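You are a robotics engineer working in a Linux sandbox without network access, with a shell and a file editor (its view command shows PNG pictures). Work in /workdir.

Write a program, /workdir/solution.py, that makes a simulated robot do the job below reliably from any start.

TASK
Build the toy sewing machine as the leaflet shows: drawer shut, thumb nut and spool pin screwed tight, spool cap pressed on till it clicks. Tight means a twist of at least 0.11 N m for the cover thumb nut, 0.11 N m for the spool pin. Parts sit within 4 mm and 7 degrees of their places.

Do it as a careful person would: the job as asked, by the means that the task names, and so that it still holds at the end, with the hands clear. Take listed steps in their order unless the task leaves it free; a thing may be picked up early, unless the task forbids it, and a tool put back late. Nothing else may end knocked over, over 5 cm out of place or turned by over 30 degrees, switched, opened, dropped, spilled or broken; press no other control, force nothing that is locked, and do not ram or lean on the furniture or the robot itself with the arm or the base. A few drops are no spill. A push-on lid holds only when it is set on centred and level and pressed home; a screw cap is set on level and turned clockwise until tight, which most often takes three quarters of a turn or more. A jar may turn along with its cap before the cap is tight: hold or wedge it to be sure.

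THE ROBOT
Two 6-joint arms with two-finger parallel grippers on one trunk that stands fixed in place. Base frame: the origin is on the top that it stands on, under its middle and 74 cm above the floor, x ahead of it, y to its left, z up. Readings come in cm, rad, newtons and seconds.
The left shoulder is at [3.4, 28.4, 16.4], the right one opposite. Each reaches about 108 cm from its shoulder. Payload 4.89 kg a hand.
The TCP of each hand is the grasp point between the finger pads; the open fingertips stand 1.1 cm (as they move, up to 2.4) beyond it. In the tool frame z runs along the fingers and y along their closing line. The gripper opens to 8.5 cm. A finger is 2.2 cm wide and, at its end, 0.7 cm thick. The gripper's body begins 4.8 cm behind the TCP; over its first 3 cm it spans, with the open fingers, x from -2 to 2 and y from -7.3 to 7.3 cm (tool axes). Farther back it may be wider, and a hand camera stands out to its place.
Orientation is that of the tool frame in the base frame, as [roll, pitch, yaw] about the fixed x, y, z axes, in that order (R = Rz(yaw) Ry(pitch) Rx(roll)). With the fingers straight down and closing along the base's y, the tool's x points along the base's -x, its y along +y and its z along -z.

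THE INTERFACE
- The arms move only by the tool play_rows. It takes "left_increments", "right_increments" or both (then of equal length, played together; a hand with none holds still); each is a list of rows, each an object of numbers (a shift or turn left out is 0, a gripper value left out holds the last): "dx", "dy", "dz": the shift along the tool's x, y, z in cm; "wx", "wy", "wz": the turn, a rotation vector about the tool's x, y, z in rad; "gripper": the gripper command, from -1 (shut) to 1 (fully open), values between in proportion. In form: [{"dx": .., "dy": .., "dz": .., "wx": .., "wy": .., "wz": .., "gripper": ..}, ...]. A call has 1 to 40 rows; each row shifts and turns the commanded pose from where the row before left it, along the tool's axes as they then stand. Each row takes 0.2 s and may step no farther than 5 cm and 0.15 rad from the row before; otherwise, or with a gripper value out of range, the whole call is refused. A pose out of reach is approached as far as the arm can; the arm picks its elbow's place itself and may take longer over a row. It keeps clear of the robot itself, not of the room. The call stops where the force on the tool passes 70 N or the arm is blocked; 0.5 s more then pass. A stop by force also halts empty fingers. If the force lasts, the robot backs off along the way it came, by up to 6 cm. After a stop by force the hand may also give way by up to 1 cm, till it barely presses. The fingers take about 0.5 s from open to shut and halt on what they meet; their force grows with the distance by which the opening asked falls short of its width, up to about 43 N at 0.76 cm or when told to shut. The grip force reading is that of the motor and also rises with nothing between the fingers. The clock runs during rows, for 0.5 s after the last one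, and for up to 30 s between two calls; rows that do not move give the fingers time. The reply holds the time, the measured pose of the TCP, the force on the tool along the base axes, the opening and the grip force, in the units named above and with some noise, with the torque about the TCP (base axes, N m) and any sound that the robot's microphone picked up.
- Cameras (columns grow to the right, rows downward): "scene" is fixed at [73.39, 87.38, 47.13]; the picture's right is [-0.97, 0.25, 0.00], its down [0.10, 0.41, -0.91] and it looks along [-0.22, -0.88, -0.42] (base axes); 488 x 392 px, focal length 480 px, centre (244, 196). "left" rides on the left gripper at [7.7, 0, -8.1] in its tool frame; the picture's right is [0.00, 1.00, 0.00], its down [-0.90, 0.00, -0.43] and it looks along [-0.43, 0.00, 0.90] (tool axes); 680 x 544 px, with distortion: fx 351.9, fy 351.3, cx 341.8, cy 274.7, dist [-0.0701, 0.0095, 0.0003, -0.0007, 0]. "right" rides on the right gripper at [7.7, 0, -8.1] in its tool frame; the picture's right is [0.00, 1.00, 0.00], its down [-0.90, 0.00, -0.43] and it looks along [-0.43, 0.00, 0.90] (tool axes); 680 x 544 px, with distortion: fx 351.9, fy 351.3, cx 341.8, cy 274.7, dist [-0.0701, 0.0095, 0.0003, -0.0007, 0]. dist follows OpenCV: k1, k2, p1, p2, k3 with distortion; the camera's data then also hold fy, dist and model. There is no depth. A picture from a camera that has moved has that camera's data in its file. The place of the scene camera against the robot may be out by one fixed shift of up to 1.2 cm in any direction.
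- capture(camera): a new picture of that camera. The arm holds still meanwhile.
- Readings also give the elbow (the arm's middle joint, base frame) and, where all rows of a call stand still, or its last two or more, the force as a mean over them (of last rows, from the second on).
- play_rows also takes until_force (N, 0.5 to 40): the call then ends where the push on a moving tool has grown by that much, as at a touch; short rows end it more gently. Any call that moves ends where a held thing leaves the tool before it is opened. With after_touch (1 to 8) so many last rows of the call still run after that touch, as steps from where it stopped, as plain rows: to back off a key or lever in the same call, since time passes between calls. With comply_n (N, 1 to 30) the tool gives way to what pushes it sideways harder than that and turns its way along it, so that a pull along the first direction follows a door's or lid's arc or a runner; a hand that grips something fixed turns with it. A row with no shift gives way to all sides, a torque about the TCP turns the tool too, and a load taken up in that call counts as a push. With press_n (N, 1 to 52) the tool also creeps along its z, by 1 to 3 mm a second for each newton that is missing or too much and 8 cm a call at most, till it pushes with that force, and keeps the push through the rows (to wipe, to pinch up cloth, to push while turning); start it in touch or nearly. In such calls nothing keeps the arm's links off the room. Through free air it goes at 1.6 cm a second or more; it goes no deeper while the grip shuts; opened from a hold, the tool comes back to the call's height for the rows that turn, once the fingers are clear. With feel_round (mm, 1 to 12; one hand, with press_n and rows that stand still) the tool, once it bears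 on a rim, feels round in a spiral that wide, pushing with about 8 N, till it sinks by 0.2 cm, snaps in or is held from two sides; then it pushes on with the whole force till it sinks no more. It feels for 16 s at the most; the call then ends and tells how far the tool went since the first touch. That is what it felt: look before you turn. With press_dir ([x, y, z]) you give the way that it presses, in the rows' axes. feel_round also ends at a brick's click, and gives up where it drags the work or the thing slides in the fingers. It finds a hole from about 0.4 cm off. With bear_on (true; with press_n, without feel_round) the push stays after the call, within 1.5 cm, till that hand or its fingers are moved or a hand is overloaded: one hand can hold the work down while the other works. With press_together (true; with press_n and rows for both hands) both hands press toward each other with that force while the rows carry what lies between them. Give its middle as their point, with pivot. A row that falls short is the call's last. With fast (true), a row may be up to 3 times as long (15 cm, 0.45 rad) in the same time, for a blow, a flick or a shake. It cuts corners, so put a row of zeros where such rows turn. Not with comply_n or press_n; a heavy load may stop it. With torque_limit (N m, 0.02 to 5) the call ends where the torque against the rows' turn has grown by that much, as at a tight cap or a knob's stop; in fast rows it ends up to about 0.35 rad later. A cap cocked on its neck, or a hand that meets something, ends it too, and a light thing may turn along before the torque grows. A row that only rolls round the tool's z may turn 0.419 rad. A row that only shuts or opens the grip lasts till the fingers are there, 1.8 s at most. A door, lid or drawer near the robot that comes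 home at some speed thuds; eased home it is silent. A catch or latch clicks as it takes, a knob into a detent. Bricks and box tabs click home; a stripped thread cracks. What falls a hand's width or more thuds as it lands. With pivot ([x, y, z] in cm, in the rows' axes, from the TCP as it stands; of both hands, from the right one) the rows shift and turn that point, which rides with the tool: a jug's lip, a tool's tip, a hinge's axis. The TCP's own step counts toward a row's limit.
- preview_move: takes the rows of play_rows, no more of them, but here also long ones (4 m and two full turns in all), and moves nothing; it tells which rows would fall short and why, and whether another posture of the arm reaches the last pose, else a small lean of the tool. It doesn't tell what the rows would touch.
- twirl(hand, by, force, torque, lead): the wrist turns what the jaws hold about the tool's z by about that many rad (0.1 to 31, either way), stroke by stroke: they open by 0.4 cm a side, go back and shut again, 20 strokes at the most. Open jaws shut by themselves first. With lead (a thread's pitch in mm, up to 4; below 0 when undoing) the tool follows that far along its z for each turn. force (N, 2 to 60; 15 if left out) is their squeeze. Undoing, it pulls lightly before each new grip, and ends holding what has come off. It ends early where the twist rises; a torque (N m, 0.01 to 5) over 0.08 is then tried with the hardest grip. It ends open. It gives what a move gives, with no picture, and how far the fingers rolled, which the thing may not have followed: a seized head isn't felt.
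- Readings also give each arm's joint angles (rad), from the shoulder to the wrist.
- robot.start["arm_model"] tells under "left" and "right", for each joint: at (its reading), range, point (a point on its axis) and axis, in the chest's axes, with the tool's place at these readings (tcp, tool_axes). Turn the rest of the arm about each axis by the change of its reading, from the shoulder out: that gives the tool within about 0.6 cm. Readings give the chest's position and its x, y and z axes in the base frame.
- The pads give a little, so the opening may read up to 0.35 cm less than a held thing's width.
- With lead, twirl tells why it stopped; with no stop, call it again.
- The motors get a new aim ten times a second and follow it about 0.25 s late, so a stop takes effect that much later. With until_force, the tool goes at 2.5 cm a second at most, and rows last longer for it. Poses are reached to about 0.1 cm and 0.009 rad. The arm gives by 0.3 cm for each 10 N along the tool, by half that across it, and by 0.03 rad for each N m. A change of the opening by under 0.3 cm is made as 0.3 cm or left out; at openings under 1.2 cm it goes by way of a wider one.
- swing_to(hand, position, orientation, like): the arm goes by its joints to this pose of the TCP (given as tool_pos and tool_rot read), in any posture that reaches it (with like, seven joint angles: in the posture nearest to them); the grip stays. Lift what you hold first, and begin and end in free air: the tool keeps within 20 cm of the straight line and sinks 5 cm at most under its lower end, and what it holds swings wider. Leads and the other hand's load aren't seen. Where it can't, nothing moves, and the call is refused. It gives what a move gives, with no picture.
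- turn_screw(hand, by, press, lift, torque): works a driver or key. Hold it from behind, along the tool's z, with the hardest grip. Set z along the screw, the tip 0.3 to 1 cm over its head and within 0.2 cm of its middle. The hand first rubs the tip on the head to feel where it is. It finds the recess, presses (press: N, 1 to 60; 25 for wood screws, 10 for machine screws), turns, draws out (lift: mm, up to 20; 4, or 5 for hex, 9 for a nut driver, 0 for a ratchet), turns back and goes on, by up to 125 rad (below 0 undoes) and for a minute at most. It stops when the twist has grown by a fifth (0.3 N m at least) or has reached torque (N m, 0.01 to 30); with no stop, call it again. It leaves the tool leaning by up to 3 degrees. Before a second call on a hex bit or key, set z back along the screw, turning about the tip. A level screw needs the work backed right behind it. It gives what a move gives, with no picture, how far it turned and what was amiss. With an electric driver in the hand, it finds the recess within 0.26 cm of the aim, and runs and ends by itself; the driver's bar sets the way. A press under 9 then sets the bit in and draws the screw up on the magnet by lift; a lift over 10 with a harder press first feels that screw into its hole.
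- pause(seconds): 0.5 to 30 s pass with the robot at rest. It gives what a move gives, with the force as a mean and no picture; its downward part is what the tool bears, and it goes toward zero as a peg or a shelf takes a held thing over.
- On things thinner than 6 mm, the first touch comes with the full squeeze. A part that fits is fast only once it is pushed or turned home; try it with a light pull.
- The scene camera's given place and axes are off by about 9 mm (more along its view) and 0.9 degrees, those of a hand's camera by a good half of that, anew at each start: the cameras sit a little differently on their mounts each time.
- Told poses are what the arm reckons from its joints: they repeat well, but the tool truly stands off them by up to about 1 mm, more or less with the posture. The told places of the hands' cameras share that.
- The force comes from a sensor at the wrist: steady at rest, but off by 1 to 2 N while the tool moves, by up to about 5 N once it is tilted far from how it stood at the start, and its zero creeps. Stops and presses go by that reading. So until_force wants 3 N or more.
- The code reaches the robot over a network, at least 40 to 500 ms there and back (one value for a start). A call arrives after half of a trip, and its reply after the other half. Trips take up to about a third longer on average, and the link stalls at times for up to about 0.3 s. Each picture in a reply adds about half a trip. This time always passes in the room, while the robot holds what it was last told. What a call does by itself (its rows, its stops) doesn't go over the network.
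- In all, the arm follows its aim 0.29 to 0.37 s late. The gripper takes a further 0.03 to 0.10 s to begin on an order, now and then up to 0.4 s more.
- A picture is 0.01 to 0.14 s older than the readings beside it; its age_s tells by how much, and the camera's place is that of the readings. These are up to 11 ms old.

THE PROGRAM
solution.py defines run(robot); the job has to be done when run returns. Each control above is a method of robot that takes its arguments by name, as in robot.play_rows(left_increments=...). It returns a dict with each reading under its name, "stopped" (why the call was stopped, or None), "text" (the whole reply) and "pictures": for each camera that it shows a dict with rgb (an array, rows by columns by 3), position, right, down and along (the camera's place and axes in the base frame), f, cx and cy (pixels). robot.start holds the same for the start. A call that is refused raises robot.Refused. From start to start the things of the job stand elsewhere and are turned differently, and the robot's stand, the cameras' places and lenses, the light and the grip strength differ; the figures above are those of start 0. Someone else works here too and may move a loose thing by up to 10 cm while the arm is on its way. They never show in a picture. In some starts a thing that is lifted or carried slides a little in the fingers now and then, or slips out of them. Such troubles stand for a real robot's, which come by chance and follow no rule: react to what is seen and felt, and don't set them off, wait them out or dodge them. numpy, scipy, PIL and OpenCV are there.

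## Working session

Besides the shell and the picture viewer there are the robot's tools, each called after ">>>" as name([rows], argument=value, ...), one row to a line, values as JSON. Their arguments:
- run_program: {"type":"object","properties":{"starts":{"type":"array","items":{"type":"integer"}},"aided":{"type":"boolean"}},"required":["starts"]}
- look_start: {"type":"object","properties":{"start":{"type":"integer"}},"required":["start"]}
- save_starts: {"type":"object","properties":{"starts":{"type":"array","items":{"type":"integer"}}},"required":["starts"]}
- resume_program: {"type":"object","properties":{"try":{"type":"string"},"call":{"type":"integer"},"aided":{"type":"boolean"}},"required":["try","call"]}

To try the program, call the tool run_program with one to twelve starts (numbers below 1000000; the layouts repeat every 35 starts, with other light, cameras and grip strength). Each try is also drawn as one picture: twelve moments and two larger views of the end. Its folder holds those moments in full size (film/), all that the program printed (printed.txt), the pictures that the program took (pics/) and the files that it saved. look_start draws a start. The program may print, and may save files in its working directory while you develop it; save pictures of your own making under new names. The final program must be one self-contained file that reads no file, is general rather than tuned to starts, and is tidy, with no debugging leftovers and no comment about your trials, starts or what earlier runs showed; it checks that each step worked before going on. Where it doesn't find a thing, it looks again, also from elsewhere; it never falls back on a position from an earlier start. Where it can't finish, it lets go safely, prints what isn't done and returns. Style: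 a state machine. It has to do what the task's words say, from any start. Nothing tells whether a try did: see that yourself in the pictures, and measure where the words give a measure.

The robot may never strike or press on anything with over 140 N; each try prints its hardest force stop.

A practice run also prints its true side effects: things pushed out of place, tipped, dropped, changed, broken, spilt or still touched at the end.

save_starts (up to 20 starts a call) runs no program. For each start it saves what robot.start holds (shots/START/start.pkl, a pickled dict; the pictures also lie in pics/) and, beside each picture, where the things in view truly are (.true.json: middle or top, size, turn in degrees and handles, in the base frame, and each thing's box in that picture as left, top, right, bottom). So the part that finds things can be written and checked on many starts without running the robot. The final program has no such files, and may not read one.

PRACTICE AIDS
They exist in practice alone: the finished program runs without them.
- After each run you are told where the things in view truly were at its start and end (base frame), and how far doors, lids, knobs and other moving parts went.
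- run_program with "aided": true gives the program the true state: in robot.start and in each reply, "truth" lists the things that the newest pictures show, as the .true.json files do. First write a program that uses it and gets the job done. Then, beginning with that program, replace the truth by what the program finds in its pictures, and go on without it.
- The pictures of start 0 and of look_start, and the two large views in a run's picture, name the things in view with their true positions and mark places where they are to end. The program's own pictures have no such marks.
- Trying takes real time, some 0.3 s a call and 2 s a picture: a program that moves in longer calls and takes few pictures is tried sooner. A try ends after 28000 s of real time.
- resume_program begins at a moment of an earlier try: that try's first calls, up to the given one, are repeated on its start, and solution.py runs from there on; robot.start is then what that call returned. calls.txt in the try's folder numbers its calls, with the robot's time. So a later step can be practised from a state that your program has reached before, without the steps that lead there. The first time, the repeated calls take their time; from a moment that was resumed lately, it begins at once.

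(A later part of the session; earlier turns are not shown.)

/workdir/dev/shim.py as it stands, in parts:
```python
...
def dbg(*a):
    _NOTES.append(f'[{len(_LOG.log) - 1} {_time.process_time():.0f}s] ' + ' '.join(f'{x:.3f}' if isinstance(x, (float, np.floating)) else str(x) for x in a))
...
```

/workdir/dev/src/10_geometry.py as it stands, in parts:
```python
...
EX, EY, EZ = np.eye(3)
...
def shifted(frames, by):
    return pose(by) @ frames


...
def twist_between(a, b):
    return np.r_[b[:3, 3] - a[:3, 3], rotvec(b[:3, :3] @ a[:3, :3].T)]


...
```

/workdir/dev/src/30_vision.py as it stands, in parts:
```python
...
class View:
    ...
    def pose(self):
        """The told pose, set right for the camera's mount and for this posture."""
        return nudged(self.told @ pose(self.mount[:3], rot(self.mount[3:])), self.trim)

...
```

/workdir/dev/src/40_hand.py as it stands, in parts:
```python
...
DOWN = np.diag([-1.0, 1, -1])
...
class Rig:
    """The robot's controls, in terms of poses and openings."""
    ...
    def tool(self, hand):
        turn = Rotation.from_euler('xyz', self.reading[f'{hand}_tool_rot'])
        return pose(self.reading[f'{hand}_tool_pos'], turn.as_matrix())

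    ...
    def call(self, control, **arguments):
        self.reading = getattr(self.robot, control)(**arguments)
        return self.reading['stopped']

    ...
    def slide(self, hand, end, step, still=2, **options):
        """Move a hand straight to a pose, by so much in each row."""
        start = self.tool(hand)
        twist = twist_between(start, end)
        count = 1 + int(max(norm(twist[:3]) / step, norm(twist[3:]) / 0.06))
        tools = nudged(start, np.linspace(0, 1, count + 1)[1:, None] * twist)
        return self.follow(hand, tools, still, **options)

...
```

```bash
cd /workdir; cat dev/src/40_hand.py dev/src/60_room.py; cat dev/shim.py dev/mk.sh tmp/opt.py
```

```text
# ------------------------------------------------------------ hands and arms

HANDS = ('left', 'right')
OPEN = 8.5
CAMERA_PLACE, CAMERA_LEAN = np.array([7.7, 0, -8.1]), 0.445
DOWN = np.diag([-1.0, 1, -1])


def finger_tip(gap):
    """How far the fingertips stand beyond the TCP at an opening."""
    return np.sqrt(5.75 ** 2 - (gap / 2 - 0.57) ** 2) - 3.3


def pad_boxes(gap):
    tip = finger_tip(gap)
    return [Box((-1.1, 1.1), (s * gap / 2, s * (gap / 2 + 0.75)), (tip - 3.75, tip), 'dark') for s in (-1, 1)]


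def hand_shape(gap):
    return _hand_shape(round(float(gap) * 20) / 20)


@functools.lru_cache(None)
def _hand_shape(gap):
    tip, face = finger_tip(gap), gap / 2
    links = [(0.75, face + 0.7, face + 1.35, tip - 3.8, tip - 0.6), (0.75, face, face + 2.0, tip - 4.3, tip - 3.6),
             (1.4, face + 0.2, face + 3.1, tip - 6.5, tip - 4.3), (1.4, 2.5, 5.8 + 0.33 * face, -9.6, tip - 6.5)]
    for t in (0, 0.25, 0.5, 0.75):
        y, z = (1 - t) * np.array([face + 0.75, tip - 4.45]) + t * np.array([1.32, -7.75])
        links.append((1.95, y - 0.6, y + 0.6, z - 0.9, z + 0.6))
    boxes = [Box((-x, x), (s * y0, s * y1), (z0, z1), 'dark') for x, y0, y1, z0, z1 in links for s in (-1, 1)]
    return Shape(*pad_boxes(gap), *boxes,
                 Box((-2, 2), (-3.8, 3.8), (-8.2, -6.2), 'dark'), peg(0, 0, 3.85, -16, -7.9, 'dark'),
                 Box((-5.9, -3), (-1.9, 1.9), (-12.2, -7.8), 'dark'),
                 Box((3, 7), (-0.8, 0.8), (-12.6, -9.4), 'dark'),
                 Box((6.4, 10.2), (-1.6, 1.6), (-11.3, -7.5), 'dark'), step=0.55)


def thinned(points, cell):
    """About one of the points in each cell of that size, the outermost."""
    points = points[np.argsort(-norm(points - points.mean(0)))]
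    return points[np.unique(np.floor(points / cell), axis=0, return_index=True)[1]]


@functools.lru_cache(None)
def hand_probes(shape, rough):
    """Points on a hand and how much room each wants beyond itself."""
    skin, tip = shape.skin, shape.hi[2]
    low, high = skin[:, 2] > tip - 0.01, skin[:, 2] < tip - 6.6
    cells = (1.2, 2.5, 5) if rough else (0.05, 0.7, 1.5)
    groups = [thinned(skin[which], cell) for which, cell in zip((low, ~low & ~high, high), cells)]
    return np.vstack([np.c_[points, np.full(len(points), margin)] for points, margin in zip(groups, (0, 0.1, 0.7))])


def hand_balls(gap):
    """Balls that enclose a hand beyond its arm's own: centres and radii."""
    sides = [(0, s * y, z, r) for s in (-1, 1)
             for y, z, r in ((4, -7.5, 3.6), (gap / 2 + 1, -3.5, 2.6), (gap / 2 + 0.4, 0, 2.2))]
    return np.array([(8.3, 0, -9.4, 3), (5, 0, -11, 2), (-4.2, 0, -10, 3.1), *sides])


class Arm:
    """Joint angles and the room that an arm takes, for its elbow-up posture."""

    RADII = np.repeat([5.7, 6.3, 4.6, 4.4, 4.2, 4.2], [10, 3, 10, 4, 4, 5])

    def __init__(self, model, chest):
        self.side = np.sign(model['point'][0][1])
        self.mirror = np.array([1, self.side, 1])
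        points = (np.array(model['point']) + chest) * self.mirror
        across = np.array([np.sin(model['at'][0]), np.cos(model['at'][0]), 0])
        self.foot = points[0]
        self.offsets = (points[[1, 3, 5]] - self.foot) @ across
        self.upper = norm(np.cross(points[3] - points[1], across))
        self.fore = norm(points[4] - points[3])
        reach = (np.array(model['tcp']) + chest) * self.mirror - points[5]
        self.hand = abs(reach @ (model['axis'][6] * self.mirror))
        self.wrist = np.sqrt(reach @ reach - self.hand ** 2)
        self.limits = np.array(model['range'])[[0, 1, 3, 4, 5, 6]] + [0.06, -0.06]
        self.limits[2] = 0.35, 2.6
        self.limits[3] = -0.2, 3.1
        self.limits[4] = 0.3, np.pi - 0.3

    def posture(self, tools):
        """For tool poses: joint angles, centres of the arm's balls, and which can be reached."""
        x, z = tools[:, :3, 0] * self.mirror, tools[:, :3, 2] * self.mirror
        flange = tools[:, :3, 3] * self.mirror - self.hand * z - self.foot
        away = np.hypot(flange[:, 0], flange[:, 1])
        pan = np.arcsin(np.clip(self.offsets[2] / away, -1, 1)) - np.arctan2(flange[:, 1], flange[:, 0])
        out, across = np.c_[np.cos(pan), -np.sin(pan), 0 * pan], np.c_[np.sin(pan), np.cos(pan), 0 * pan]
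        link = unit(np.cross(z, across))
        wrist = flange - self.wrist * link
        far, high = dot(wrist, out), wrist[:, 2]
        cosine = (far ** 2 + high ** 2 - self.upper ** 2 - self.fore ** 2) / (2 * self.upper * self.fore)
        bend = np.arccos(np.clip(cosine, -1, 1))
        lean = np.arctan2(far, high) - np.arctan2(self.fore * np.sin(bend), self.upper + self.fore * np.cos(bend))
        joints = np.c_[pan, lean, bend, lean + bend + np.arctan2(link[:, 2], dot(link, out)),
                       np.arccos(np.clip(-dot(z, across), -1, 1)),
                       np.arctan2(dot(np.cross(link, x), z), -dot(link, x))]
        elbow = self.upper * (out * np.sin(lean)[:, None] + EZ * np.cos(lean)[:, None])
        inner, outer, last = (across * offset for offset in self.offsets)
        links = [(inner, inner + elbow, 10), (1.1 * inner + elbow, outer + elbow, 3),
                 (outer + elbow, wrist - last + outer, 10), (wrist - 1.1 * last, wrist, 4),
                 (wrist - 2 * link, flange, 4), (flange - 2 * z, flange + 10 * z, 5)]
        balls = np.concatenate([np.linspace(a, b, n, axis=1) for a, b, n in links], 1)
        fits = ((joints > self.limits[:, 0]) & (joints < self.limits[:, 1])).all(1) & (away > 16)
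        gaps = norm(balls[:, :8, None] - balls[:, None, 26:]) - self.RADII[:8, None] - self.RADII[26:]
        balls += self.foot
        off_trunk = np.maximum(balls[..., 1] - 14, balls[..., 0] - 12).min(1) > 0
        return joints, balls * self.mirror, fits & off_trunk & (gaps.min((1, 2)) > 1.0)

    def between(self, start, end, step=4.5):
        """Tool poses, a row apart, that lead from start to end inside the wrist's range."""
        ends = np.array([start, end])
        joints = self.posture(ends)[0]
        leans = rotvec([swing(-EZ, tool[:3, 2]) for tool in ends])
        level = rot(-leans) @ ends[:, :3, :3] @ DOWN
        yaws = np.arctan2(level[:, 1, 0], level[:, 0, 0])
        yaws += 2 * np.pi * np.round((self.side * (joints[:, 5] - joints[:, 0]) - yaws) / (2 * np.pi))
        count = 1 + int(norm(end[:3, 3] - start[:3, 3]) / step)
        while True:
            place, lean, yaw = (np.linspace(*a, count + 1) for a in (ends[:, :3, 3], leans, yaws[:, None] * EZ))
            axes = rot(lean) @ rot(yaw) @ DOWN
            if norm(rotvec(inv(axes[:-1]) @ axes[1:])).max() < min(0.14, 0.1 * step):
                return pose(place, axes)[1:]
            count += 1


class Rig:
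    """The robot's controls, in terms of poses and openings."""

    def __init__(self, robot):
        self.robot, self.reading = robot, robot.start
        self.arms = {h: Arm(robot.start['arm_model'][h], robot.start['chest position']) for h in HANDS}
        self.mounts = {h: np.zeros(6) for h in HANDS}
        self.greys = {h: np.ones(3, np.float32) for h in HANDS}

    def tool(self, hand):
        turn = Rotation.from_euler('xyz', self.reading[f'{hand}_tool_rot'])
        return pose(self.reading[f'{hand}_tool_pos'], turn.as_matrix())

    def gap(self, hand):
        return min(max(self.reading[f'{hand}_finger_gap'], 0), OPEN)

    def force(self, hand):
        return np.array(self.reading.get(f'{hand}_mean force', self.reading[f'{hand}_wrist_force']))

    def body(self, hand):
        return Body(hand_shape(self.gap(hand)), self.tool(hand))

    def call(self, control, **arguments):
        self.reading = getattr(self.robot, control)(**arguments)
        return self.reading['stopped']

    def follow(self, hand, tools, still=0, gap=None, **options):
        """Lead a hand through tool poses.  Gives why it stopped, or None."""
        tools = np.array([self.tool(hand), *tools])
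        rows = [dict(zip(('dx', 'dy', 'dz', 'wx', 'wy', 'wz'), map(float, [*s[:3, 3], *rotvec(s[:3, :3])])))
                for s in inv(tools[:-1]) @ tools[1:]] + [{} for _ in range(still)]
        if gap is not None:
            rows[0]['gripper'] = float(np.clip(2 * gap / OPEN - 1, -1, 1))
        for first in range(0, len(rows), 40):
            if self.call('play_rows', **{f'{hand}_increments': rows[first:first + 40]}, **options):
                break
        return self.reading['stopped']

    def slide(self, hand, end, step, still=2, **options):
        """Move a hand straight to a pose, by so much in each row."""
        start = self.tool(hand)
        twist = twist_between(start, end)
        count = 1 + int(max(norm(twist[:3]) / step, norm(twist[3:]) / 0.06))
        tools = nudged(start, np.linspace(0, 1, count + 1)[1:, None] * twist)
        return self.follow(hand, tools, still, **options)

    def grip(self, hand, gap):
        self.follow(hand, [], still=3, gap=gap)

    def look(self, hand):
        picture = self.robot.capture(camera=hand)['pictures'][hand]
        return View(picture, self.mounts[hand], self.greys[hand], [self.body(h) for h in HANDS])


# ------------------------------------------------------------- ways and views

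class Trouble(Exception):
    """A step did not go as planned."""


def other(hand):
    return HANDS[1 - HANDS.index(hand)]


def stance(hand, x, y, z, yaw=0.0, lean=0.0):
    """A tool pose given for the left hand; the right hand takes its mirror image."""
    side = 1 if hand == 'left' else -1
    return pose([x, side * y, z], rot(-lean * EY) @ rot(side * yaw * EZ) @ DOWN)


class Room:
    """What stands where, and how the hands get about without touching it."""

    AMPLE = 2.0
    PARKED = (40, 31, 52)

    def __init__(self, rig):
        self.rig, self.bodies = rig, {}
        self.loads = {}     # hand: (name, its pose in the tool)

    def without(self, *names):
        """The bodies but the named ones, with each load where its hand now has it."""
        for hand, (name, held) in self.loads.items():
            self.bodies[name].pose = self.rig.tool(hand) @ held
        return [body for name, body in self.bodies.items() if name not in names]

    def clearance(self, points, margins, bodies, table=0.0):
        """For each set of points, the room that it leaves to the table and the bodies."""
        room = np.minimum((points[..., 2] - margins).min(1) - table, self.AMPLE)
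        limit = self.AMPLE + np.max(margins)
        lo, hi = points.min(1) - limit, points.max(1) + limit
        for body in bodies:
            corners = put(body.pose, grid(*zip(body.shape.lo, body.shape.hi)))
            near = ((lo < corners.max(0)) & (hi > corners.min(0))).all(1) & (room > -1)
            if near.any():
                room[near] = np.minimum(room[near], (body.distance(points[near], limit) - margins).min(1))
        return room

    def hand_room(self, tools, gap, bodies, table=0.0, rough=False):
        probes = hand_probes(hand_shape(gap), rough)
        return np.concatenate([self.clearance(put(some, probes[:, :3]), probes[:, 3], bodies, table)
                               for some in np.array_split(tools, 1 + len(tools) * len(probes) // 100000)])

    def balls(self, hand, tools):
        joints, centres, fits = self.rig.arms[hand].posture(tools)
        extra = hand_balls(self.rig.gap(hand))
        return joints, np.hstack([centres, put(tools, extra[:, :3])]), np.r_[Arm.RADII, extra[:, 3]], fits

    def arm_room(self, hand, tools, bodies, beside=None):
        """The room that the arm leaves to the bodies and to the other arm, and its joint angles."""
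        joints, centres, radii, fits = self.balls(hand, tools)
        room = self.clearance(centres[:, :len(Arm.RADII)], Arm.RADII, bodies)
        beside = self.rig.tool(other(hand)) if beside is None else beside
        _, far_centres, far_radii, _ = self.balls(other(hand), beside[None])
        for centre, radius in zip(far_centres[0], far_radii):
            room = np.minimum(room, (norm(centres - centre) - radii).min(1) - radius - 1.5)
        return np.where(fits, room, -9), joints

    def way_room(self, hand, tools):
        """The room along a way for the arm, the hand and what it holds."""
        name, held = self.loads.get(hand, (None, None))
        bodies = self.without(name)
        arm, joints = self.arm_room(hand, tools, bodies)
        arm[1:][np.abs(np.diff(joints, axis=0)).max(1) > 0.6] = -9
        rooms = [arm, self.hand_room(tools, self.rig.gap(hand), bodies)]
        if name:
            rooms.append(self.clearance(put(tools @ held, thinned(SHAPES[name].skin, 0.6)), 0.1, bodies))
        return np.array(rooms)

    def detours(self, start, end):
        """Lists of corners from start to end, the plainest first."""
        def raised(tool, height):
            return shifted(tool, EZ * max(height - tool[2, 3], 0))

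        yield [end]
        top = max(start[2, 3], end[2, 3])
        for height in top + np.array([0, 3, 6, 10, 15, 21, 28]):
            yield [raised(start, height), raised(end, height), end]
        dice = np.random.default_rng(0)
        for _ in range(25):
            place = (start[:3, 3] + end[:3, 3]) / 2 * EY + dice.uniform([42, -15, 22], [62, 15, 42])
            heights = np.minimum(np.array([start[2, 3], end[2, 3]]) + dice.uniform(3, 30, 2), place[2])
            yield [raised(start, heights[0]), pose(place, start[:3, :3]), pose(place, end[:3, :3]),
                   raised(end, heights[1]), end]

    def route(self, hand, end, least):
        """Corners of a clear way to a tool pose, or None."""
        arm, start = self.rig.arms[hand], self.rig.tool(hand)
        ends = np.array([start, end])
        at_ends = np.hstack([self.way_room(hand, tool[None]) for tool in ends])
        if at_ends[0, 1] < min(0, at_ends[0, 0]):
            return None
        best = least, None
        for corners in self.detours(start, end):
            tools = np.vstack([arm.between(a, b, 1.5) for a, b in itertools.pairwise([start, *corners])])
            away = norm(tools[:, None, :3, 3] - ends[:, :3, 3])
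            wanted = np.minimum((at_ends[:, None] - 0.15 + 0.3 * np.maximum(away - 5, 0)).min(-1), 1.3)
            room = self.way_room(hand, tools)
            worst = room[room < wanted].min(initial=self.AMPLE)
            if worst > best[0]:
                best = worst, corners
            if worst == self.AMPLE:
                break
        return best[1]

    def go(self, hand, end, still=2, alone=True):
        """Take a hand to a pose by a clear way; alone, the other hand makes way if need be."""
        corners = self.route(hand, end, 1.0 if alone else 0.3)
        if corners is None and alone:
            self.park(other(hand))
            corners = self.route(hand, end, 0.1)
        if corners is None:
            raise Trouble(f'no clear way for the {hand} hand')
        rows = []
        for a, b in itertools.pairwise([self.rig.tool(hand), *corners]):
            if norm(twist_between(a, b)) > 1e-4:
                rows += [*self.rig.arms[hand].between(a, b, 3.0 if hand in self.loads else 4.5), b]
        stopped = self.rig.follow(hand, rows, still=still)
        if stopped or norm(twist_between(self.rig.tool(hand), end) * np.repeat([1, 15], 3)) > 1.2:
            raise Trouble(f'the {hand} hand fell short: {stopped}')

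    def park(self, hand):
        parked = stance(hand, *self.PARKED)
        if norm(twist_between(self.rig.tool(hand), parked)) > 1:
            self.go(hand, parked, still=0, alone=False)

    def viewpoints(self, hand, points, eyes, away, rise, beside=None):
        """Tool poses that show points well and from another side than eyes did, with their worth.

        Away and rise are the spans of the camera's distance and of its angle above the level.
        """
        dice, count, target = np.random.default_rng(len(eyes)), 3000, points.mean(0)
        up, around = dice.uniform(*rise, count), dice.uniform(0, 2 * np.pi, count)
        side = np.c_[np.cos(up) * np.cos(around), np.cos(up) * np.sin(around), np.sin(up)]
        far = dice.uniform(*away, count)
        lean = np.cross(side, EZ) * dice.uniform(-1.1, 0.2, (count, 1)) + dice.normal(0, 0.15, (count, 3)) * [1, 1, 0]
        axes = rot(lean) @ rot(dice.uniform(-np.pi, np.pi, (count, 1)) * EZ) @ DOWN
        tools = pose(target + side * far[:, None], axes) @ pose(-CAMERA_PLACE)
        local = put(inv(tools @ pose(CAMERA_PLACE, rot(-EY * CAMERA_LEAN))), points)
        high, wide = local[..., 0] / np.abs(local[..., 2]), np.abs(local[..., 1] / local[..., 2])
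        framed = (local[..., 2] > 0) & (high < 0.68) & (wide < 0.85) & (high > np.where(wide < 0.3, -0.5, -0.1))
        worth = 2 * framed.mean(1) - 0.5 * dot(lean, lean) - 0.5 * np.log(far / away[0])
        balls = hand_balls(self.rig.gap(hand))
        worth -= 0.15 * np.maximum(5 - (put(tools, balls[:, :3])[..., 2] - balls[:, 3]).min(1), 0)
        if len(eyes):
            worth -= np.max(side @ unit(np.array(eyes) - target).T, 1).clip(0, 1) ** 2
        bodies = self.without()
        pick = np.argsort(-worth)[:1500]
        room, joints = self.arm_room(hand, tools[pick], bodies, beside)
        turn = np.abs(joints - self.rig.arms[hand].posture(self.rig.tool(hand)[None])[0])
        worth[pick] -= 9 * (room < 1.2) + 0.04 * turn.sum(1) + 0.006 * norm(self.rig.tool(hand)[:3, 3] - target)
        pick = pick[np.argsort(-worth[pick])[:400]]
        worth[pick] -= 9 * (self.hand_room(tools[pick], self.rig.gap(hand), bodies, rough=True) < 1.8)
        pick = pick[np.argsort(-worth[pick])[:100]]
        worth[pick] -= 9 * (self.hand_room(tools[pick], self.rig.gap(hand), bodies) < 1.5)
        sights = np.repeat(target + side[pick] * far[pick, None], len(points), 0), np.tile(points, (len(pick), 1))
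        seen = framed[pick].ravel()
        for body in bodies + [self.rig.body(other(hand))] * (beside is None):
            outside = np.tile(body.distance(points, 1) > 0.1, len(pick))
            seen &= ~(outside & body.shape.hides(*(put(inv(body.pose), p) for p in sights[::-1]), 0.1))
        worth[pick] += 2 * (seen.reshape(len(pick), -1) * 1.0 - framed[pick]).mean(1)
        return [(worth[i], hand, tools[i]) for i in pick[np.argsort(-worth[pick])[:4]] if worth[i] > -3]

    def look(self, points, views=(), hands=HANDS, away=(14, 22), rise=(0.55, 1.2), alone=True):
        """Picture points from another side than the views did.  Unless alone, the other hand stays."""
        eyes = [view.pose[:3, 3] for view in views]
        for spans in ((away, rise), ((away[1], 1.6 * away[1]), (rise[0], 1.5))):
            choices = [choice for hand in hands for choice in self.viewpoints(
                hand, points, eyes, *spans, stance(other(hand), *self.PARKED) if alone else None)]
            for worth, hand, tool in sorted(choices, key=lambda choice: -choice[0]):
                try:
                    self.go(hand, tool, alone=alone)
                except Trouble as trouble:
                    dbg('look:', trouble)
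                    continue
                return [self.rig.look(hand)]
        return []




# ---- development shim
import pickle as _pickle, time as _time, traceback as _tb
_run = run
def _strip(r):
    r = dict(r)
    r['pictures'] = {c: {k: v for k, v in p.items() if k != 'rgb'} for c, p in (r.get('pictures') or {}).items()}
    return r
class _Logger:
    def __init__(s, robot):
        s._r = robot; s.start = robot.start; s.Refused = robot.Refused; s.log = [('start', {}, _strip(robot.start))]
    def __getattr__(s, name):
        def f(**k):
            try:
                r = getattr(s._r, name)(**k)
            except s.Refused as e:
                s.log.append((name, k, {'refused': str(e)})); raise
            s.log.append((name, k, _strip(r)))
            odd = [l for l in r.get('text', '').split('\n') if l.strip() and not l.startswith(('time', 'left_', 'right_', 'chest', 'truth')) and 'joints allow' not in l]
            if name != 'capture' and (odd or r.get('stopped')):
                h = k.get('hand') or ('left' if 'left_increments' in k else 'right')
                dbg('  >>', name, {a: b for a, b in k.items() if 'incre' not in a}, ' / '.join(odd)[:500] or r.get('stopped'), 'F', r[h + '_wrist_force'], 'gap', r[h + '_finger_gap'])
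            return r
        return f
def run(robot):
    global _LOG
    _LOG = _Logger(robot)
    try:
        _run(_LOG)
    except Exception:
        print(_tb.format_exc()[-1500:])
    finally:
        _pickle.dump(_LOG.log, open('log.pkl', 'wb'))
        if _NOTES: open('notes.txt', 'w').write('\n'.join(_NOTES))
        if _KEPT: _pickle.dump(_KEPT, open('kept.pkl', 'wb'))
        print('calls', len(_LOG.log), 'cpu', round(_time.process_time()))
_NOTES = []; _KEPT = []
np.set_printoptions(precision=3, suppress=True, linewidth=200)
def dbg(*a):
    _NOTES.append(f'[{len(_LOG.log) - 1} {_time.process_time():.0f}s] ' + ' '.join(f'{x:.3f}' if isinstance(x, (float, np.floating)) else str(x) for x in a))
def dbg_keep(tag, data):
    _KEPT.append((len(_LOG.log) - 1, tag, _pickle.loads(_pickle.dumps(data))))

def dbg_state(job, state):
    dbg('==', job.part.name if job.part else '', state.__name__)
    pl = job.plan
    dbg_keep('state', dict(state=state.__name__, part=job.part.name if job.part else None, poses={n: b.pose for n, b in job.bodies.items()},
        clutter=[p.at for p in job.bodies['clutter'].shape.pieces] if 'clutter' in job.bodies else None, loads=job.room.loads, mounts=job.rig.mounts, greys=job.rig.greys, seated=job.seated,
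        plan=pl and {**vars(pl), 'grip': vars(pl.grip)}))
    if job.tries >= globals().get('_MAXTRIES', 99) or (job.part and job.part.name == globals().get('_STOP')): raise RuntimeError('dev stop')
def _restore(job, K):
    shapes = dict(SHAPES, mat=MAT, base=BASE, holders=HOLDERS, leaflet=LEAFLET)
    if K['clutter']: shapes['clutter'] = Shape(*[peg(x, y, 3, 0, 8, 'yellow') for x, y in K['clutter']], step=3)
    job.bodies.update({n: Body(shapes[n], p) for n, p in K['poses'].items()})
    job.room.loads.update(K['loads']); job.seated[:] = K['seated']; job.part = PARTS.get(K['part'])
    for h in HANDS: job.rig.mounts[h][:] = K['mounts'][h]; job.rig.greys[h][:] = K['greys'][h]
    if K['plan']: job.plan = Plan(**{**K['plan'], 'grip': Grip(**K['plan']['grip'])})
#!/bin/bash
# mk.sh [extra files]: development build
cd /workdir && cat dev/src/*.py "$@" dev/shim.py > solution.py && python3 -m py_compile solution.py && wc -l solution.py
_MAXTRIES = 2
```

```bash
cd /workdir; cat dev/lib.py | head -60; cat > tmp/t20.py <<'E'
import pickle,sys
L=pickle.load(open(sys.argv[1]+'/log.pkl','rb'))
for i in range(int(sys.argv[2]),int(sys.argv[3])):
    n,k,r=L[i]
    T=r.get('truth')
    print(i,n,r.get('right_tool_pos'),r.get('right_wrist_force'),[ (t.get('name'),) for t in T][:0] if T else None)
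    if T:
        for t in T:
            if any(w in t['name'] for w in sys.argv[4].split(',')): print('    ',{a:b for a,b in t.items() if a not in('box','size')})
E
python3 tmp/t20.py runs/012_start2 102 111 drawer,base,bobbin
```

```text
import os;os.environ["OMP_NUM_THREADS"]=os.environ["OPENBLAS_NUM_THREADS"]="1"
import glob,os,sys,pickle,time,json
_d=os.path.dirname(os.path.abspath(__file__))
for _f in sorted(glob.glob(_d+'/src/*.py')): exec(compile(open(_f).read(),_f,'exec'))
np.set_printoptions(precision=3,suppress=True,linewidth=170)
def tool_pose(r,h): return pose(r[h+'_tool_pos'],Rotation.from_euler('xyz',r[h+'_tool_rot']).as_matrix())
def load_views(run,mounts=None):
    L=pickle.load(open(run+'/log.pkl','rb'))
    mounts=mounts or {h:np.zeros(6) for h in('left','right')}
    V=[]
    for l in L:
        r=l['prev']
        V.append(View(l['pic'],mounts.get(l['cam'],np.zeros(6)),np.ones(3,np.float32),[Body(hand_shape(r[h+'_finger_gap']),tool_pose(r,h)) for h in('left','right')]))
    return L,V,mounts
def draw(view,bodies,focus=None,scale=3,size=None,others=(),label='',plain=False):
    im=np.ascontiguousarray(view.rgb[:,:,::-1])
    x0=y0=0
    if focus is not None:
        px=view.project(focus.skin)[0];c=(px.min(0)+px.max(0))/2;r=min(np.ptp(px,axis=0).max()/2*1.15+8,340)
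        x0,y0=int(c[0]-r),int(c[1]-r);n=int(2*r)
        im=cv2.warpAffine(im,np.float32([[1,0,-x0],[0,1,-y0]]),(n,n))
        if size: scale=size/n
    im=cv2.resize(im,None,fx=scale,fy=scale,interpolation=cv2.INTER_CUBIC)
    for b in ([] if plain else bodies):
        m=match_edges(view,b.shape,b.pose[None],2,[o for o in list(bodies)+list(others) if o is not b])
        for p,q in zip((view.project(m.point)[0]-[x0,y0]+0.5)*scale-0.5,m.support()):
            cv2.circle(im,(int(round(p[0])),int(round(p[1]))),1 if scale>1.4 else 0,(0,255,0) if q>0.3 else (255,0,255),-1)
    cv2.putText(im,label,(3,13),0,0.45,(0,0,0),3);cv2.putText(im,label,(3,13),0,0.45,(0,255,255),1)
    return im
def sheet(ims,cols,out='tmp/a.png'):
    H=max(i.shape[0] for i in ims);W=max(i.shape[1] for i in ims)
    M=np.zeros(((len(ims)+cols-1)//cols*H,cols*W,3),np.uint8)
    for k,i in enumerate(ims): M[k//cols*H:k//cols*H+i.shape[0],k%cols*W:k%cols*W+i.shape[1]]=i
    cv2.imwrite(out,M)
def centred(shape,c,R=np.eye(3)): return pose(c,R)@pose(-shape.centre)
def yawR(d): return rot(EZ*np.radians(d))
def load_log(run):
    L=pickle.load(open(run+'/log.pkl','rb'))
    files=sorted(f for f in glob.glob(run+'/pics/*.png'))
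    files.sort(key=lambda f:int(os.path.basename(f).split('_')[0]))
    q={c:[f for f in files if f.endswith(c+'.png')] for c in('left','right','scene')}
    for name,k,r in L:
        for c,p in r.get('pictures',{}).items(): p['file']=q[c].pop(0) if q[c] else None
    return L
def with_rgb(p): return dict(p,rgb=np.ascontiguousarray(cv2.imread(p['file'])[:,:,::-1]))
def log_views(run,mounts=None,calls=None):
    L=load_log(run);mounts=mounts or {h:np.zeros(6) for h in HANDS};V=[];last=L[0][2];G={h:np.ones(3,np.float32) for h in HANDS}
    for i,(name,k,r) in enumerate(L):
        if 'left_tool_pos' in r: last=r
        if name=='capture' and k['camera']!='scene' and (calls is None or i in calls):
            v=View(with_rgb(r['pictures'][k['camera']]),mounts[k['camera']],G[k['camera']],[Body(hand_shape(min(8.5,max(0,last[h+'_finger_gap']))),tool_pose(last,h)) for h in HANDS]);v.call=i;v.hand=k['camera'];V.append(v)
    return L,V,mounts
def dbg(*a): print(*[f'{x:.3f}' if isinstance(x,(float,np.floating)) else x for x in a])
def dbg_keep(*a): pass
def ortho(view,frame,xr,yr,res):
    xs=np.arange(xr[0],xr[1],res);ys=np.arange(yr[0],yr[1],res)
    P=put(frame,grid(xs,ys,[0.]))
    px,ok=view.project(P);im=sample(view.rgb,px);im[~ok]=0
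    return np.ascontiguousarray(im.reshape(len(xs),len(ys),3)[:,:,::-1])
def gridded(im,xr,yr,res,step=1,lab=1):
102 capture None None []
     {'name': 'toy drawer', 'centre': [56.4, 5.5, 2.6], 'yaw': 89.0, 'tilt': 0, 'foot_top_z': [1.6, 3.6]}
     {'name': 'toy bobbin', 'centre': [45.5, -2.0, 3.6], 'yaw': -34.0, 'tilt': 0, 'foot_top_z': [3.0, 4.2]}
103 play_rows [59.52, 5.57, 3.8] [0.2, -0.9, 0.3] []
     {'name': 'toy drawer', 'centre': [56.0, 5.5, 2.6], 'yaw': 90.0, 'tilt': 1, 'foot_top_z': [1.5, 3.6]}
     {'name': 'toy bobbin', 'centre': [45.5, -2.0, 3.6], 'yaw': -34.0, 'tilt': 0, 'foot_top_z': [3.0, 4.2]}
104 play_rows [59.07, 5.49, 3.74] [0.8, -0.3, -0.2] []
     {'name': 'toy drawer', 'centre': [55.5, 5.4, 2.5], 'yaw': 90.0, 'tilt': 1, 'foot_top_z': [1.5, 3.6]}
     {'name': 'toy bobbin', 'centre': [45.5, -2.0, 3.6], 'yaw': -34.0, 'tilt': 0, 'foot_top_z': [3.0, 4.2]}
105 play_rows [58.47, 5.58, 3.96] [5.1, -0.7, 0.5] []
     {'name': 'toy drawer', 'centre': [54.9, 5.5, 2.7], 'yaw': 90.0, 'tilt': 2, 'foot_top_z': [1.6, 3.8]}
     {'name': 'toy bobbin', 'centre': [45.2, -2.0, 3.6], 'yaw': -33.0, 'tilt': 0, 'foot_top_z': [3.0, 4.2]}
106 play_rows [53.92, 5.61, 3.77] [0.9, -0.7, 0.4] []
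     {'name': 'toy drawer', 'centre': [50.3, 5.5, 2.6], 'yaw': 91.0, 'tilt': 1, 'foot_top_z': [1.5, 3.7]}
     {'name': 'toy bobbin', 'centre': [43.9, -2.0, 3.6], 'yaw': -34.0, 'tilt': 0, 'foot_top_z': [3.0, 4.2]}
107 play_rows [53.02, 5.53, 3.76] [2.8, -0.2, 3.2] []
     {'name': 'toy drawer', 'centre': [49.5, 5.5, 2.6], 'yaw': 90.0, 'tilt': 1, 'foot_top_z': [1.5, 3.7]}
     {'name': 'toy bobbin', 'centre': [43.9, -2.0, 3.6], 'yaw': -34.0, 'tilt': 0, 'foot_top_z': [3.0, 4.2]}
108 play_rows [52.94, 5.49, 3.68] [0.3, -0.8, 0.7] []
     {'name': 'toy drawer', 'centre': [49.4, 5.5, 2.6], 'yaw': 90.0, 'tilt': 0, 'foot_top_z': [1.6, 3.6]}
     {'name': 'toy bobbin', 'centre': [43.9, -2.0, 3.6], 'yaw': -34.0, 'tilt': 0, 'foot_top_z': [3.0, 4.2]}
109 play_rows [52.92, 5.47, 6.66] [0.1, -1.1, -0.1] []
     {'name': 'toy drawer', 'centre': [49.4, 5.5, 2.6], 'yaw': 90.0, 'tilt': 0, 'foot_top_z': [1.6, 3.6]}
     {'name': 'toy bobbin', 'centre': [43.9, -2.0, 3.6], 'yaw': -34.0, 'tilt': 0, 'foot_top_z': [3.0, 4.2]}
110 capture None None []
     {'name': 'toy drawer', 'centre': [49.4, 5.5, 2.6], 'yaw': 90.0, 'tilt': 0, 'foot_top_z': [1.6, 3.6]}
     {'name': 'toy bobbin', 'centre': [43.9, -2.0, 3.6], 'yaw': -34.0, 'tilt': 0, 'foot_top_z': [3.0, 4.2]}
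```

```bash
cd /workdir; cat > tmp/exp1.py <<'E'
def run(robot):
    rig = Rig(robot); h='right'
    rig.slide(h, pose((58,-5,25), DOWN), 3)
    def show(tag, want):
        dbg(tag, twist_between(want, rig.tool(h))*np.repeat([1,100],3), np.round(rig.reading['right_joint angles'],3))
    want = rig.tool(h)
    for i in range(3):
        rig.call('play_rows', right_increments=[{}, {}]); show('still', want)
    for ax,key,s in ((EZ,'dz',1),(EX,'dx',1),(EY,'dy',1),(EZ,'dz',-1),(EX,'dx',-1)):
        for i in range(9):
            want = want @ pose(ax*0.3*s)
            rig.call('play_rows', right_increments=[{key:0.1*s}]*3+[{},{}]); show(key+str(s), want)
    for k in range(3):
        want = shifted(rig.tool(h), np.random.default_rng(k).normal(0,3,3))
        for i in range(5):
            rig.slide(h, want, 1); show('fb', want)
E
dev/mk.sh tmp/exp1.py
```

```text
2098 solution.py
```

>>> run_program(starts=[2])

```text
start 2: the program ran to its end; ended at 132 s after 64 calls; force stops 0; side effects: none; picture: runs/013_start2/film.png
truly, at the start (base frame, cm): toy drawer middle [62.0, -32.2, 2.0], turned 10.0 degrees; toy bobbin middle [35.6, 15.7, 1.6], turned -27.0 degrees; toy needle plate middle [59.5, -15.0, 2.2], turned 90.0 degrees; toy thimble middle [61.0, 19.1, 2.1], turned -113.0 degrees; toy pincushion middle [54.3, 21.0, 2.5], turned -64.0 degrees; toy pillar middle [35.3, 22.6, 4.9], turned 67.0 degrees; tension knob middle [57.4, 36.5, 4.0], turned 90.0 degrees; toy arm middle [38.5, -20.6, 4.6], turned 90.0 degrees; handwheel shaft middle [52.0, -19.9, 4.1], turned 90.0 degrees; top cover middle [45.5, -23.0, 1.7], turned 90.0 degrees; needle bar middle [39.0, 32.4, 6.0], turned 90.0 degrees; presser bar middle [39.0, 37.6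, 6.7], turned 90.0 degrees; toy spool middle [31.3, 32.4, 1.5], turned -89.0 degrees; cover thumb nut middle [43.2, 30.7, 1.7], turned 148.0 degrees; spool pin middle [44.9, 38.8, 2.2], turned 104.0 degrees; spool cap middle [59.4, 12.3, 1.7], turned -159.0 degrees
truly, at the end (base frame, cm): toy drawer middle [62.0, -32.2, 2.0], turned 10.0 degrees; toy bobbin middle [35.6, 15.7, 1.6], turned -27.0 degrees; toy needle plate middle [59.5, -15.0, 2.2], turned 90.0 degrees; toy thimble middle [61.0, 19.1, 2.1], turned -113.0 degrees; toy pincushion middle [54.3, 21.0, 2.5], turned -64.0 degrees; toy pillar middle [35.3, 22.6, 4.9], turned 67.0 degrees; tension knob middle [57.4, 36.5, 4.0], turned 90.0 degrees; toy arm middle [38.5, -20.6, 4.6], turned 90.0 degrees; handwheel shaft middle [52.0, -19.9, 4.1], turned 90.0 degrees; top cover middle [45.5, -23.0, 1.7], turned 90.0 degrees; needle bar middle [39.0, 32.4, 6.0], turned 90.0 degrees; presser bar middle [39.0, 37.6, 6.7], turned 90.0 degrees; toy spool middle [31.3, 32.4, 1.5], turned -89.0 degrees; cover thumb nut middle [43.2, 30.7, 1.7], turned 148.0 degrees; spool pin middle [44.9, 38.8, 2.2], turned 104.0 degrees; spool cap middle [59.4, 12.3, 1.7], turned -159.0 degrees
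calls 65 cpu 1
```

```bash
cd /workdir; cut -d']' -f2- runs/013_start2/notes.txt
```

```text
 still [ 0.   -0.01  0.01  0.    0.    0.  ] [0.407 0.333 0.    1.428 1.761 1.571 0.407]
 still [ 0.   -0.01  0.01  0.    0.    0.  ] [0.407 0.333 0.    1.428 1.761 1.571 0.407]
 still [ 0.   -0.01  0.01  0.    0.    0.  ] [0.407 0.333 0.    1.428 1.761 1.571 0.407]
 dz1 [-0.03  0.01  0.03  0.    0.    0.  ] [0.407 0.335 0.    1.433 1.768 1.571 0.407]
 dz1 [-0.   -0.01  0.04  0.    0.    0.  ] [0.407 0.335 0.    1.438 1.775 1.571 0.407]
 dz1 [-0.    -0.001  0.02   0.     0.     0.   ] [0.407 0.337 0.    1.443 1.782 1.571 0.407]
 dz1 [0.01  0.009 0.02  0.    0.    0.   ] [0.407 0.339 0.    1.45  1.789 1.571 0.407]
 dz1 [-0.01  -0.011 -0.03   0.     0.     0.   ] [0.407 0.34  0.    1.456 1.798 1.571 0.407]
 dz1 [ 0.02   0.019 -0.02   0.     0.     0.   ] [0.407 0.342 0.    1.463 1.805 1.571 0.407]
 dz1 [-0.02  -0.001  0.02   0.     0.     0.   ] [0.407 0.344 0.    1.468 1.812 1.571 0.407]
 dz1 [ 0.01  -0.011  0.02   0.     0.     0.   ] [0.407 0.346 0.    1.473 1.819 1.571 0.407]
 dz1 [0.02  0.008 0.03  0.    0.    0.   ] [0.407 0.347 0.    1.478 1.826 1.571 0.407]
 dx1 [ 0.03  -0.032  0.01   0.     0.     0.   ] [0.408 0.342 0.    1.487 1.829 1.571 0.407]
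 dx1 [ 0.03  -0.052 -0.     0.     0.     0.   ] [0.41  0.337 0.    1.494 1.831 1.571 0.408]
 dx1 [-0.     0.028 -0.01   0.     0.     0.   ] [0.414 0.33  0.    1.503 1.833 1.571 0.412]
 dx1 [-0.01   0.008 -0.01   0.     0.     0.   ] [0.415 0.325 0.    1.51  1.834 1.571 0.414]
 dx1 [ 0.01  -0.022 -0.03   0.     0.     0.   ] [0.415 0.319 0.    1.517 1.838 1.571 0.415]
 dx1 [-0.    -0.043  0.03   0.     0.     0.   ] [0.417 0.312 0.    1.525 1.838 1.571 0.417]
 dx1 [-0.02   0.017  0.02   0.     0.     0.   ] [0.421 0.307 0.    1.532 1.841 1.571 0.421]
 dx1 [ 0.05  -0.043  0.02   0.     0.     0.   ] [0.422 0.302 0.    1.539 1.843 1.571 0.421]
 dx1 [0.02  0.007 0.02  0.    0.    0.   ] [0.424 0.297 0.    1.546 1.845 1.571 0.424]
 dy1 [-0.    -0.053  0.01   0.     0.     0.   ] [0.429 0.3   0.    1.543 1.843 1.571 0.428]
 dy1 [-0.03   0.007  0.02   0.     0.     0.   ] [0.435 0.304 0.    1.536 1.841 1.571 0.433]
 dy1 [-0.051 -0.033 -0.001  0.     0.     0.   ] [0.438 0.309 0.    1.532 1.841 1.571 0.438]
 dy1 [ 0.039 -0.003 -0.001  0.     0.     0.   ] [0.442 0.314 0.    1.524 1.838 1.571 0.442]
 dy1 [-0.001 -0.053  0.019  0.     0.     0.   ] [0.447 0.318 0.    1.52  1.838 1.571 0.445]
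 dy1 [ 0.029 -0.003  0.029  0.     0.     0.   ] [0.452 0.323 0.    1.513 1.836 1.571 0.45 ]
 dy1 [-0.021 -0.023  0.019  0.     0.     0.   ] [0.456 0.326 0.    1.508 1.834 1.571 0.456]
 dy1 [0.019 0.007 0.019 0.    0.    0.   ] [0.461 0.332 0.    1.501 1.833 1.571 0.459]
 dy1 [-0.022 -0.053  0.008  0.     0.     0.   ] [0.464 0.333 0.    1.497 1.831 1.571 0.464]
 dz-1 [ 0.008  0.007 -0.002  0.     0.     0.   ] [0.464 0.333 0.    1.489 1.824 1.571 0.464]
 dz-1 [-0.002  0.007  0.018  0.     0.     0.   ] [0.464 0.332 0.    1.484 1.817 1.571 0.464]
 dz-1 [ 0.018  0.007 -0.032  0.     0.     0.   ] [0.464 0.33  0.    1.478 1.81  1.571 0.464]
 dz-1 [0.028 0.018 0.018 0.    0.    0.   ] [0.464 0.328 0.    1.473 1.801 1.571 0.464]
 dz-1 [ 0.008 -0.002  0.008  0.     0.     0.   ] [0.464 0.326 0.    1.468 1.794 1.571 0.464]
 dz-1 [-0.002  0.008 -0.012  0.     0.     0.   ] [0.464 0.325 0.    1.461 1.787 1.571 0.464]
 dz-1 [0.008 0.018 0.018 0.    0.    0.   ] [0.464 0.323 0.    1.456 1.78  1.571 0.464]
 dz-1 [0.028 0.018 0.018 0.    0.    0.   ] [0.464 0.323 0.    1.449 1.773 1.571 0.464]
 dz-1 [-0.002  0.008  0.008  0.     0.     0.   ] [0.464 0.321 0.    1.443 1.765 1.571 0.464]
 dx-1 [-0.032  0.019 -0.002  0.     0.     0.   ] [0.463 0.326 0.    1.436 1.763 1.571 0.463]
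 dx-1 [-0.002 -0.011  0.008  0.     0.     0.   ] [0.461 0.332 0.    1.429 1.761 1.571 0.459]
 dx-1 [-0.072 -0.031  0.008  0.     0.     0.   ] [0.457 0.335 0.    1.424 1.759 1.571 0.457]
 dx-1 [-0.002  0.029 -0.002  0.     0.     0.   ] [0.457 0.344 0.    1.414 1.758 1.571 0.456]
 dx-1 [ 0.018  0.049 -0.012  0.     0.     0.   ] [0.454 0.349 0.    1.405 1.756 1.571 0.454]
 dx-1 [ 0.008 -0.041 -0.022  0.     0.     0.   ] [0.45  0.354 0.    1.4   1.754 1.571 0.45 ]
 dx-1 [-0.002 -0.02  -0.012  0.     0.     0.   ] [0.45  0.36  0.    1.391 1.751 1.571 0.449]
 dx-1 [-0.002 -0.01  -0.002  0.     0.     0.   ] [0.447 0.365 0.    1.382 1.749 1.571 0.447]
 dx-1 [-0.042  0.03  -0.012  0.     0.     0.   ] [0.447 0.372 0.    1.375 1.747 1.571 0.445]
 fb [ 0.063 -0.024  0.069  0.     0.     0.   ] [0.438 0.367 0.    1.33  1.698 1.571 0.436]
 fb [ 0.053 -0.024 -0.031  0.     0.     0.   ] [0.438 0.367 0.    1.333 1.7   1.571 0.436]
 fb [-0.047  0.046 -0.031  0.     0.     0.   ] [0.44  0.367 0.    1.333 1.7   1.571 0.438]
 fb [ 0.023 -0.054  0.039  0.     0.     0.   ] [0.436 0.365 0.    1.333 1.7   1.571 0.436]
 fb [-0.087 -0.024  0.029  0.     0.     0.   ] [0.438 0.365 0.    1.335 1.7   1.571 0.438]
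 fb [ 0.023 -0.015 -0.031  0.     0.     0.   ] [0.466 0.419 0.    1.232 1.653 1.571 0.464]
 fb [ 0.023 -0.025 -0.021  0.     0.     0.   ] [0.464 0.419 0.    1.232 1.653 1.571 0.464]
 fb [ 0.023 -0.025 -0.021  0.     0.     0.   ] [0.464 0.419 0.    1.232 1.653 1.571 0.464]
 fb [0.003 0.105 0.039 0.    0.    0.   ] [0.468 0.421 0.    1.229 1.649 1.571 0.466]
 fb [ 0.033 -0.035  0.019  0.     0.     0.   ] [0.464 0.419 0.    1.23  1.651 1.571 0.464]
 fb [-0.097  0.018 -0.051  0.     0.     0.   ] [0.44  0.408 0.    1.279 1.688 1.571 0.44 ]
 fb [ 0.093 -0.012  0.029  0.     0.     0.   ] [0.44  0.412 0.    1.274 1.684 1.571 0.438]
 fb [-0.007 -0.002  0.019  0.     0.     0.   ] [0.44  0.408 0.    1.278 1.686 1.571 0.44 ]
 fb [-0.007 -0.002  0.009  0.     0.     0.   ] [0.44  0.408 0.    1.278 1.686 1.571 0.44 ]
 fb [-0.007 -0.002  0.009  0.     0.     0.   ] [0.44  0.408 0.    1.278 1.686 1.571 0.44 ]
```

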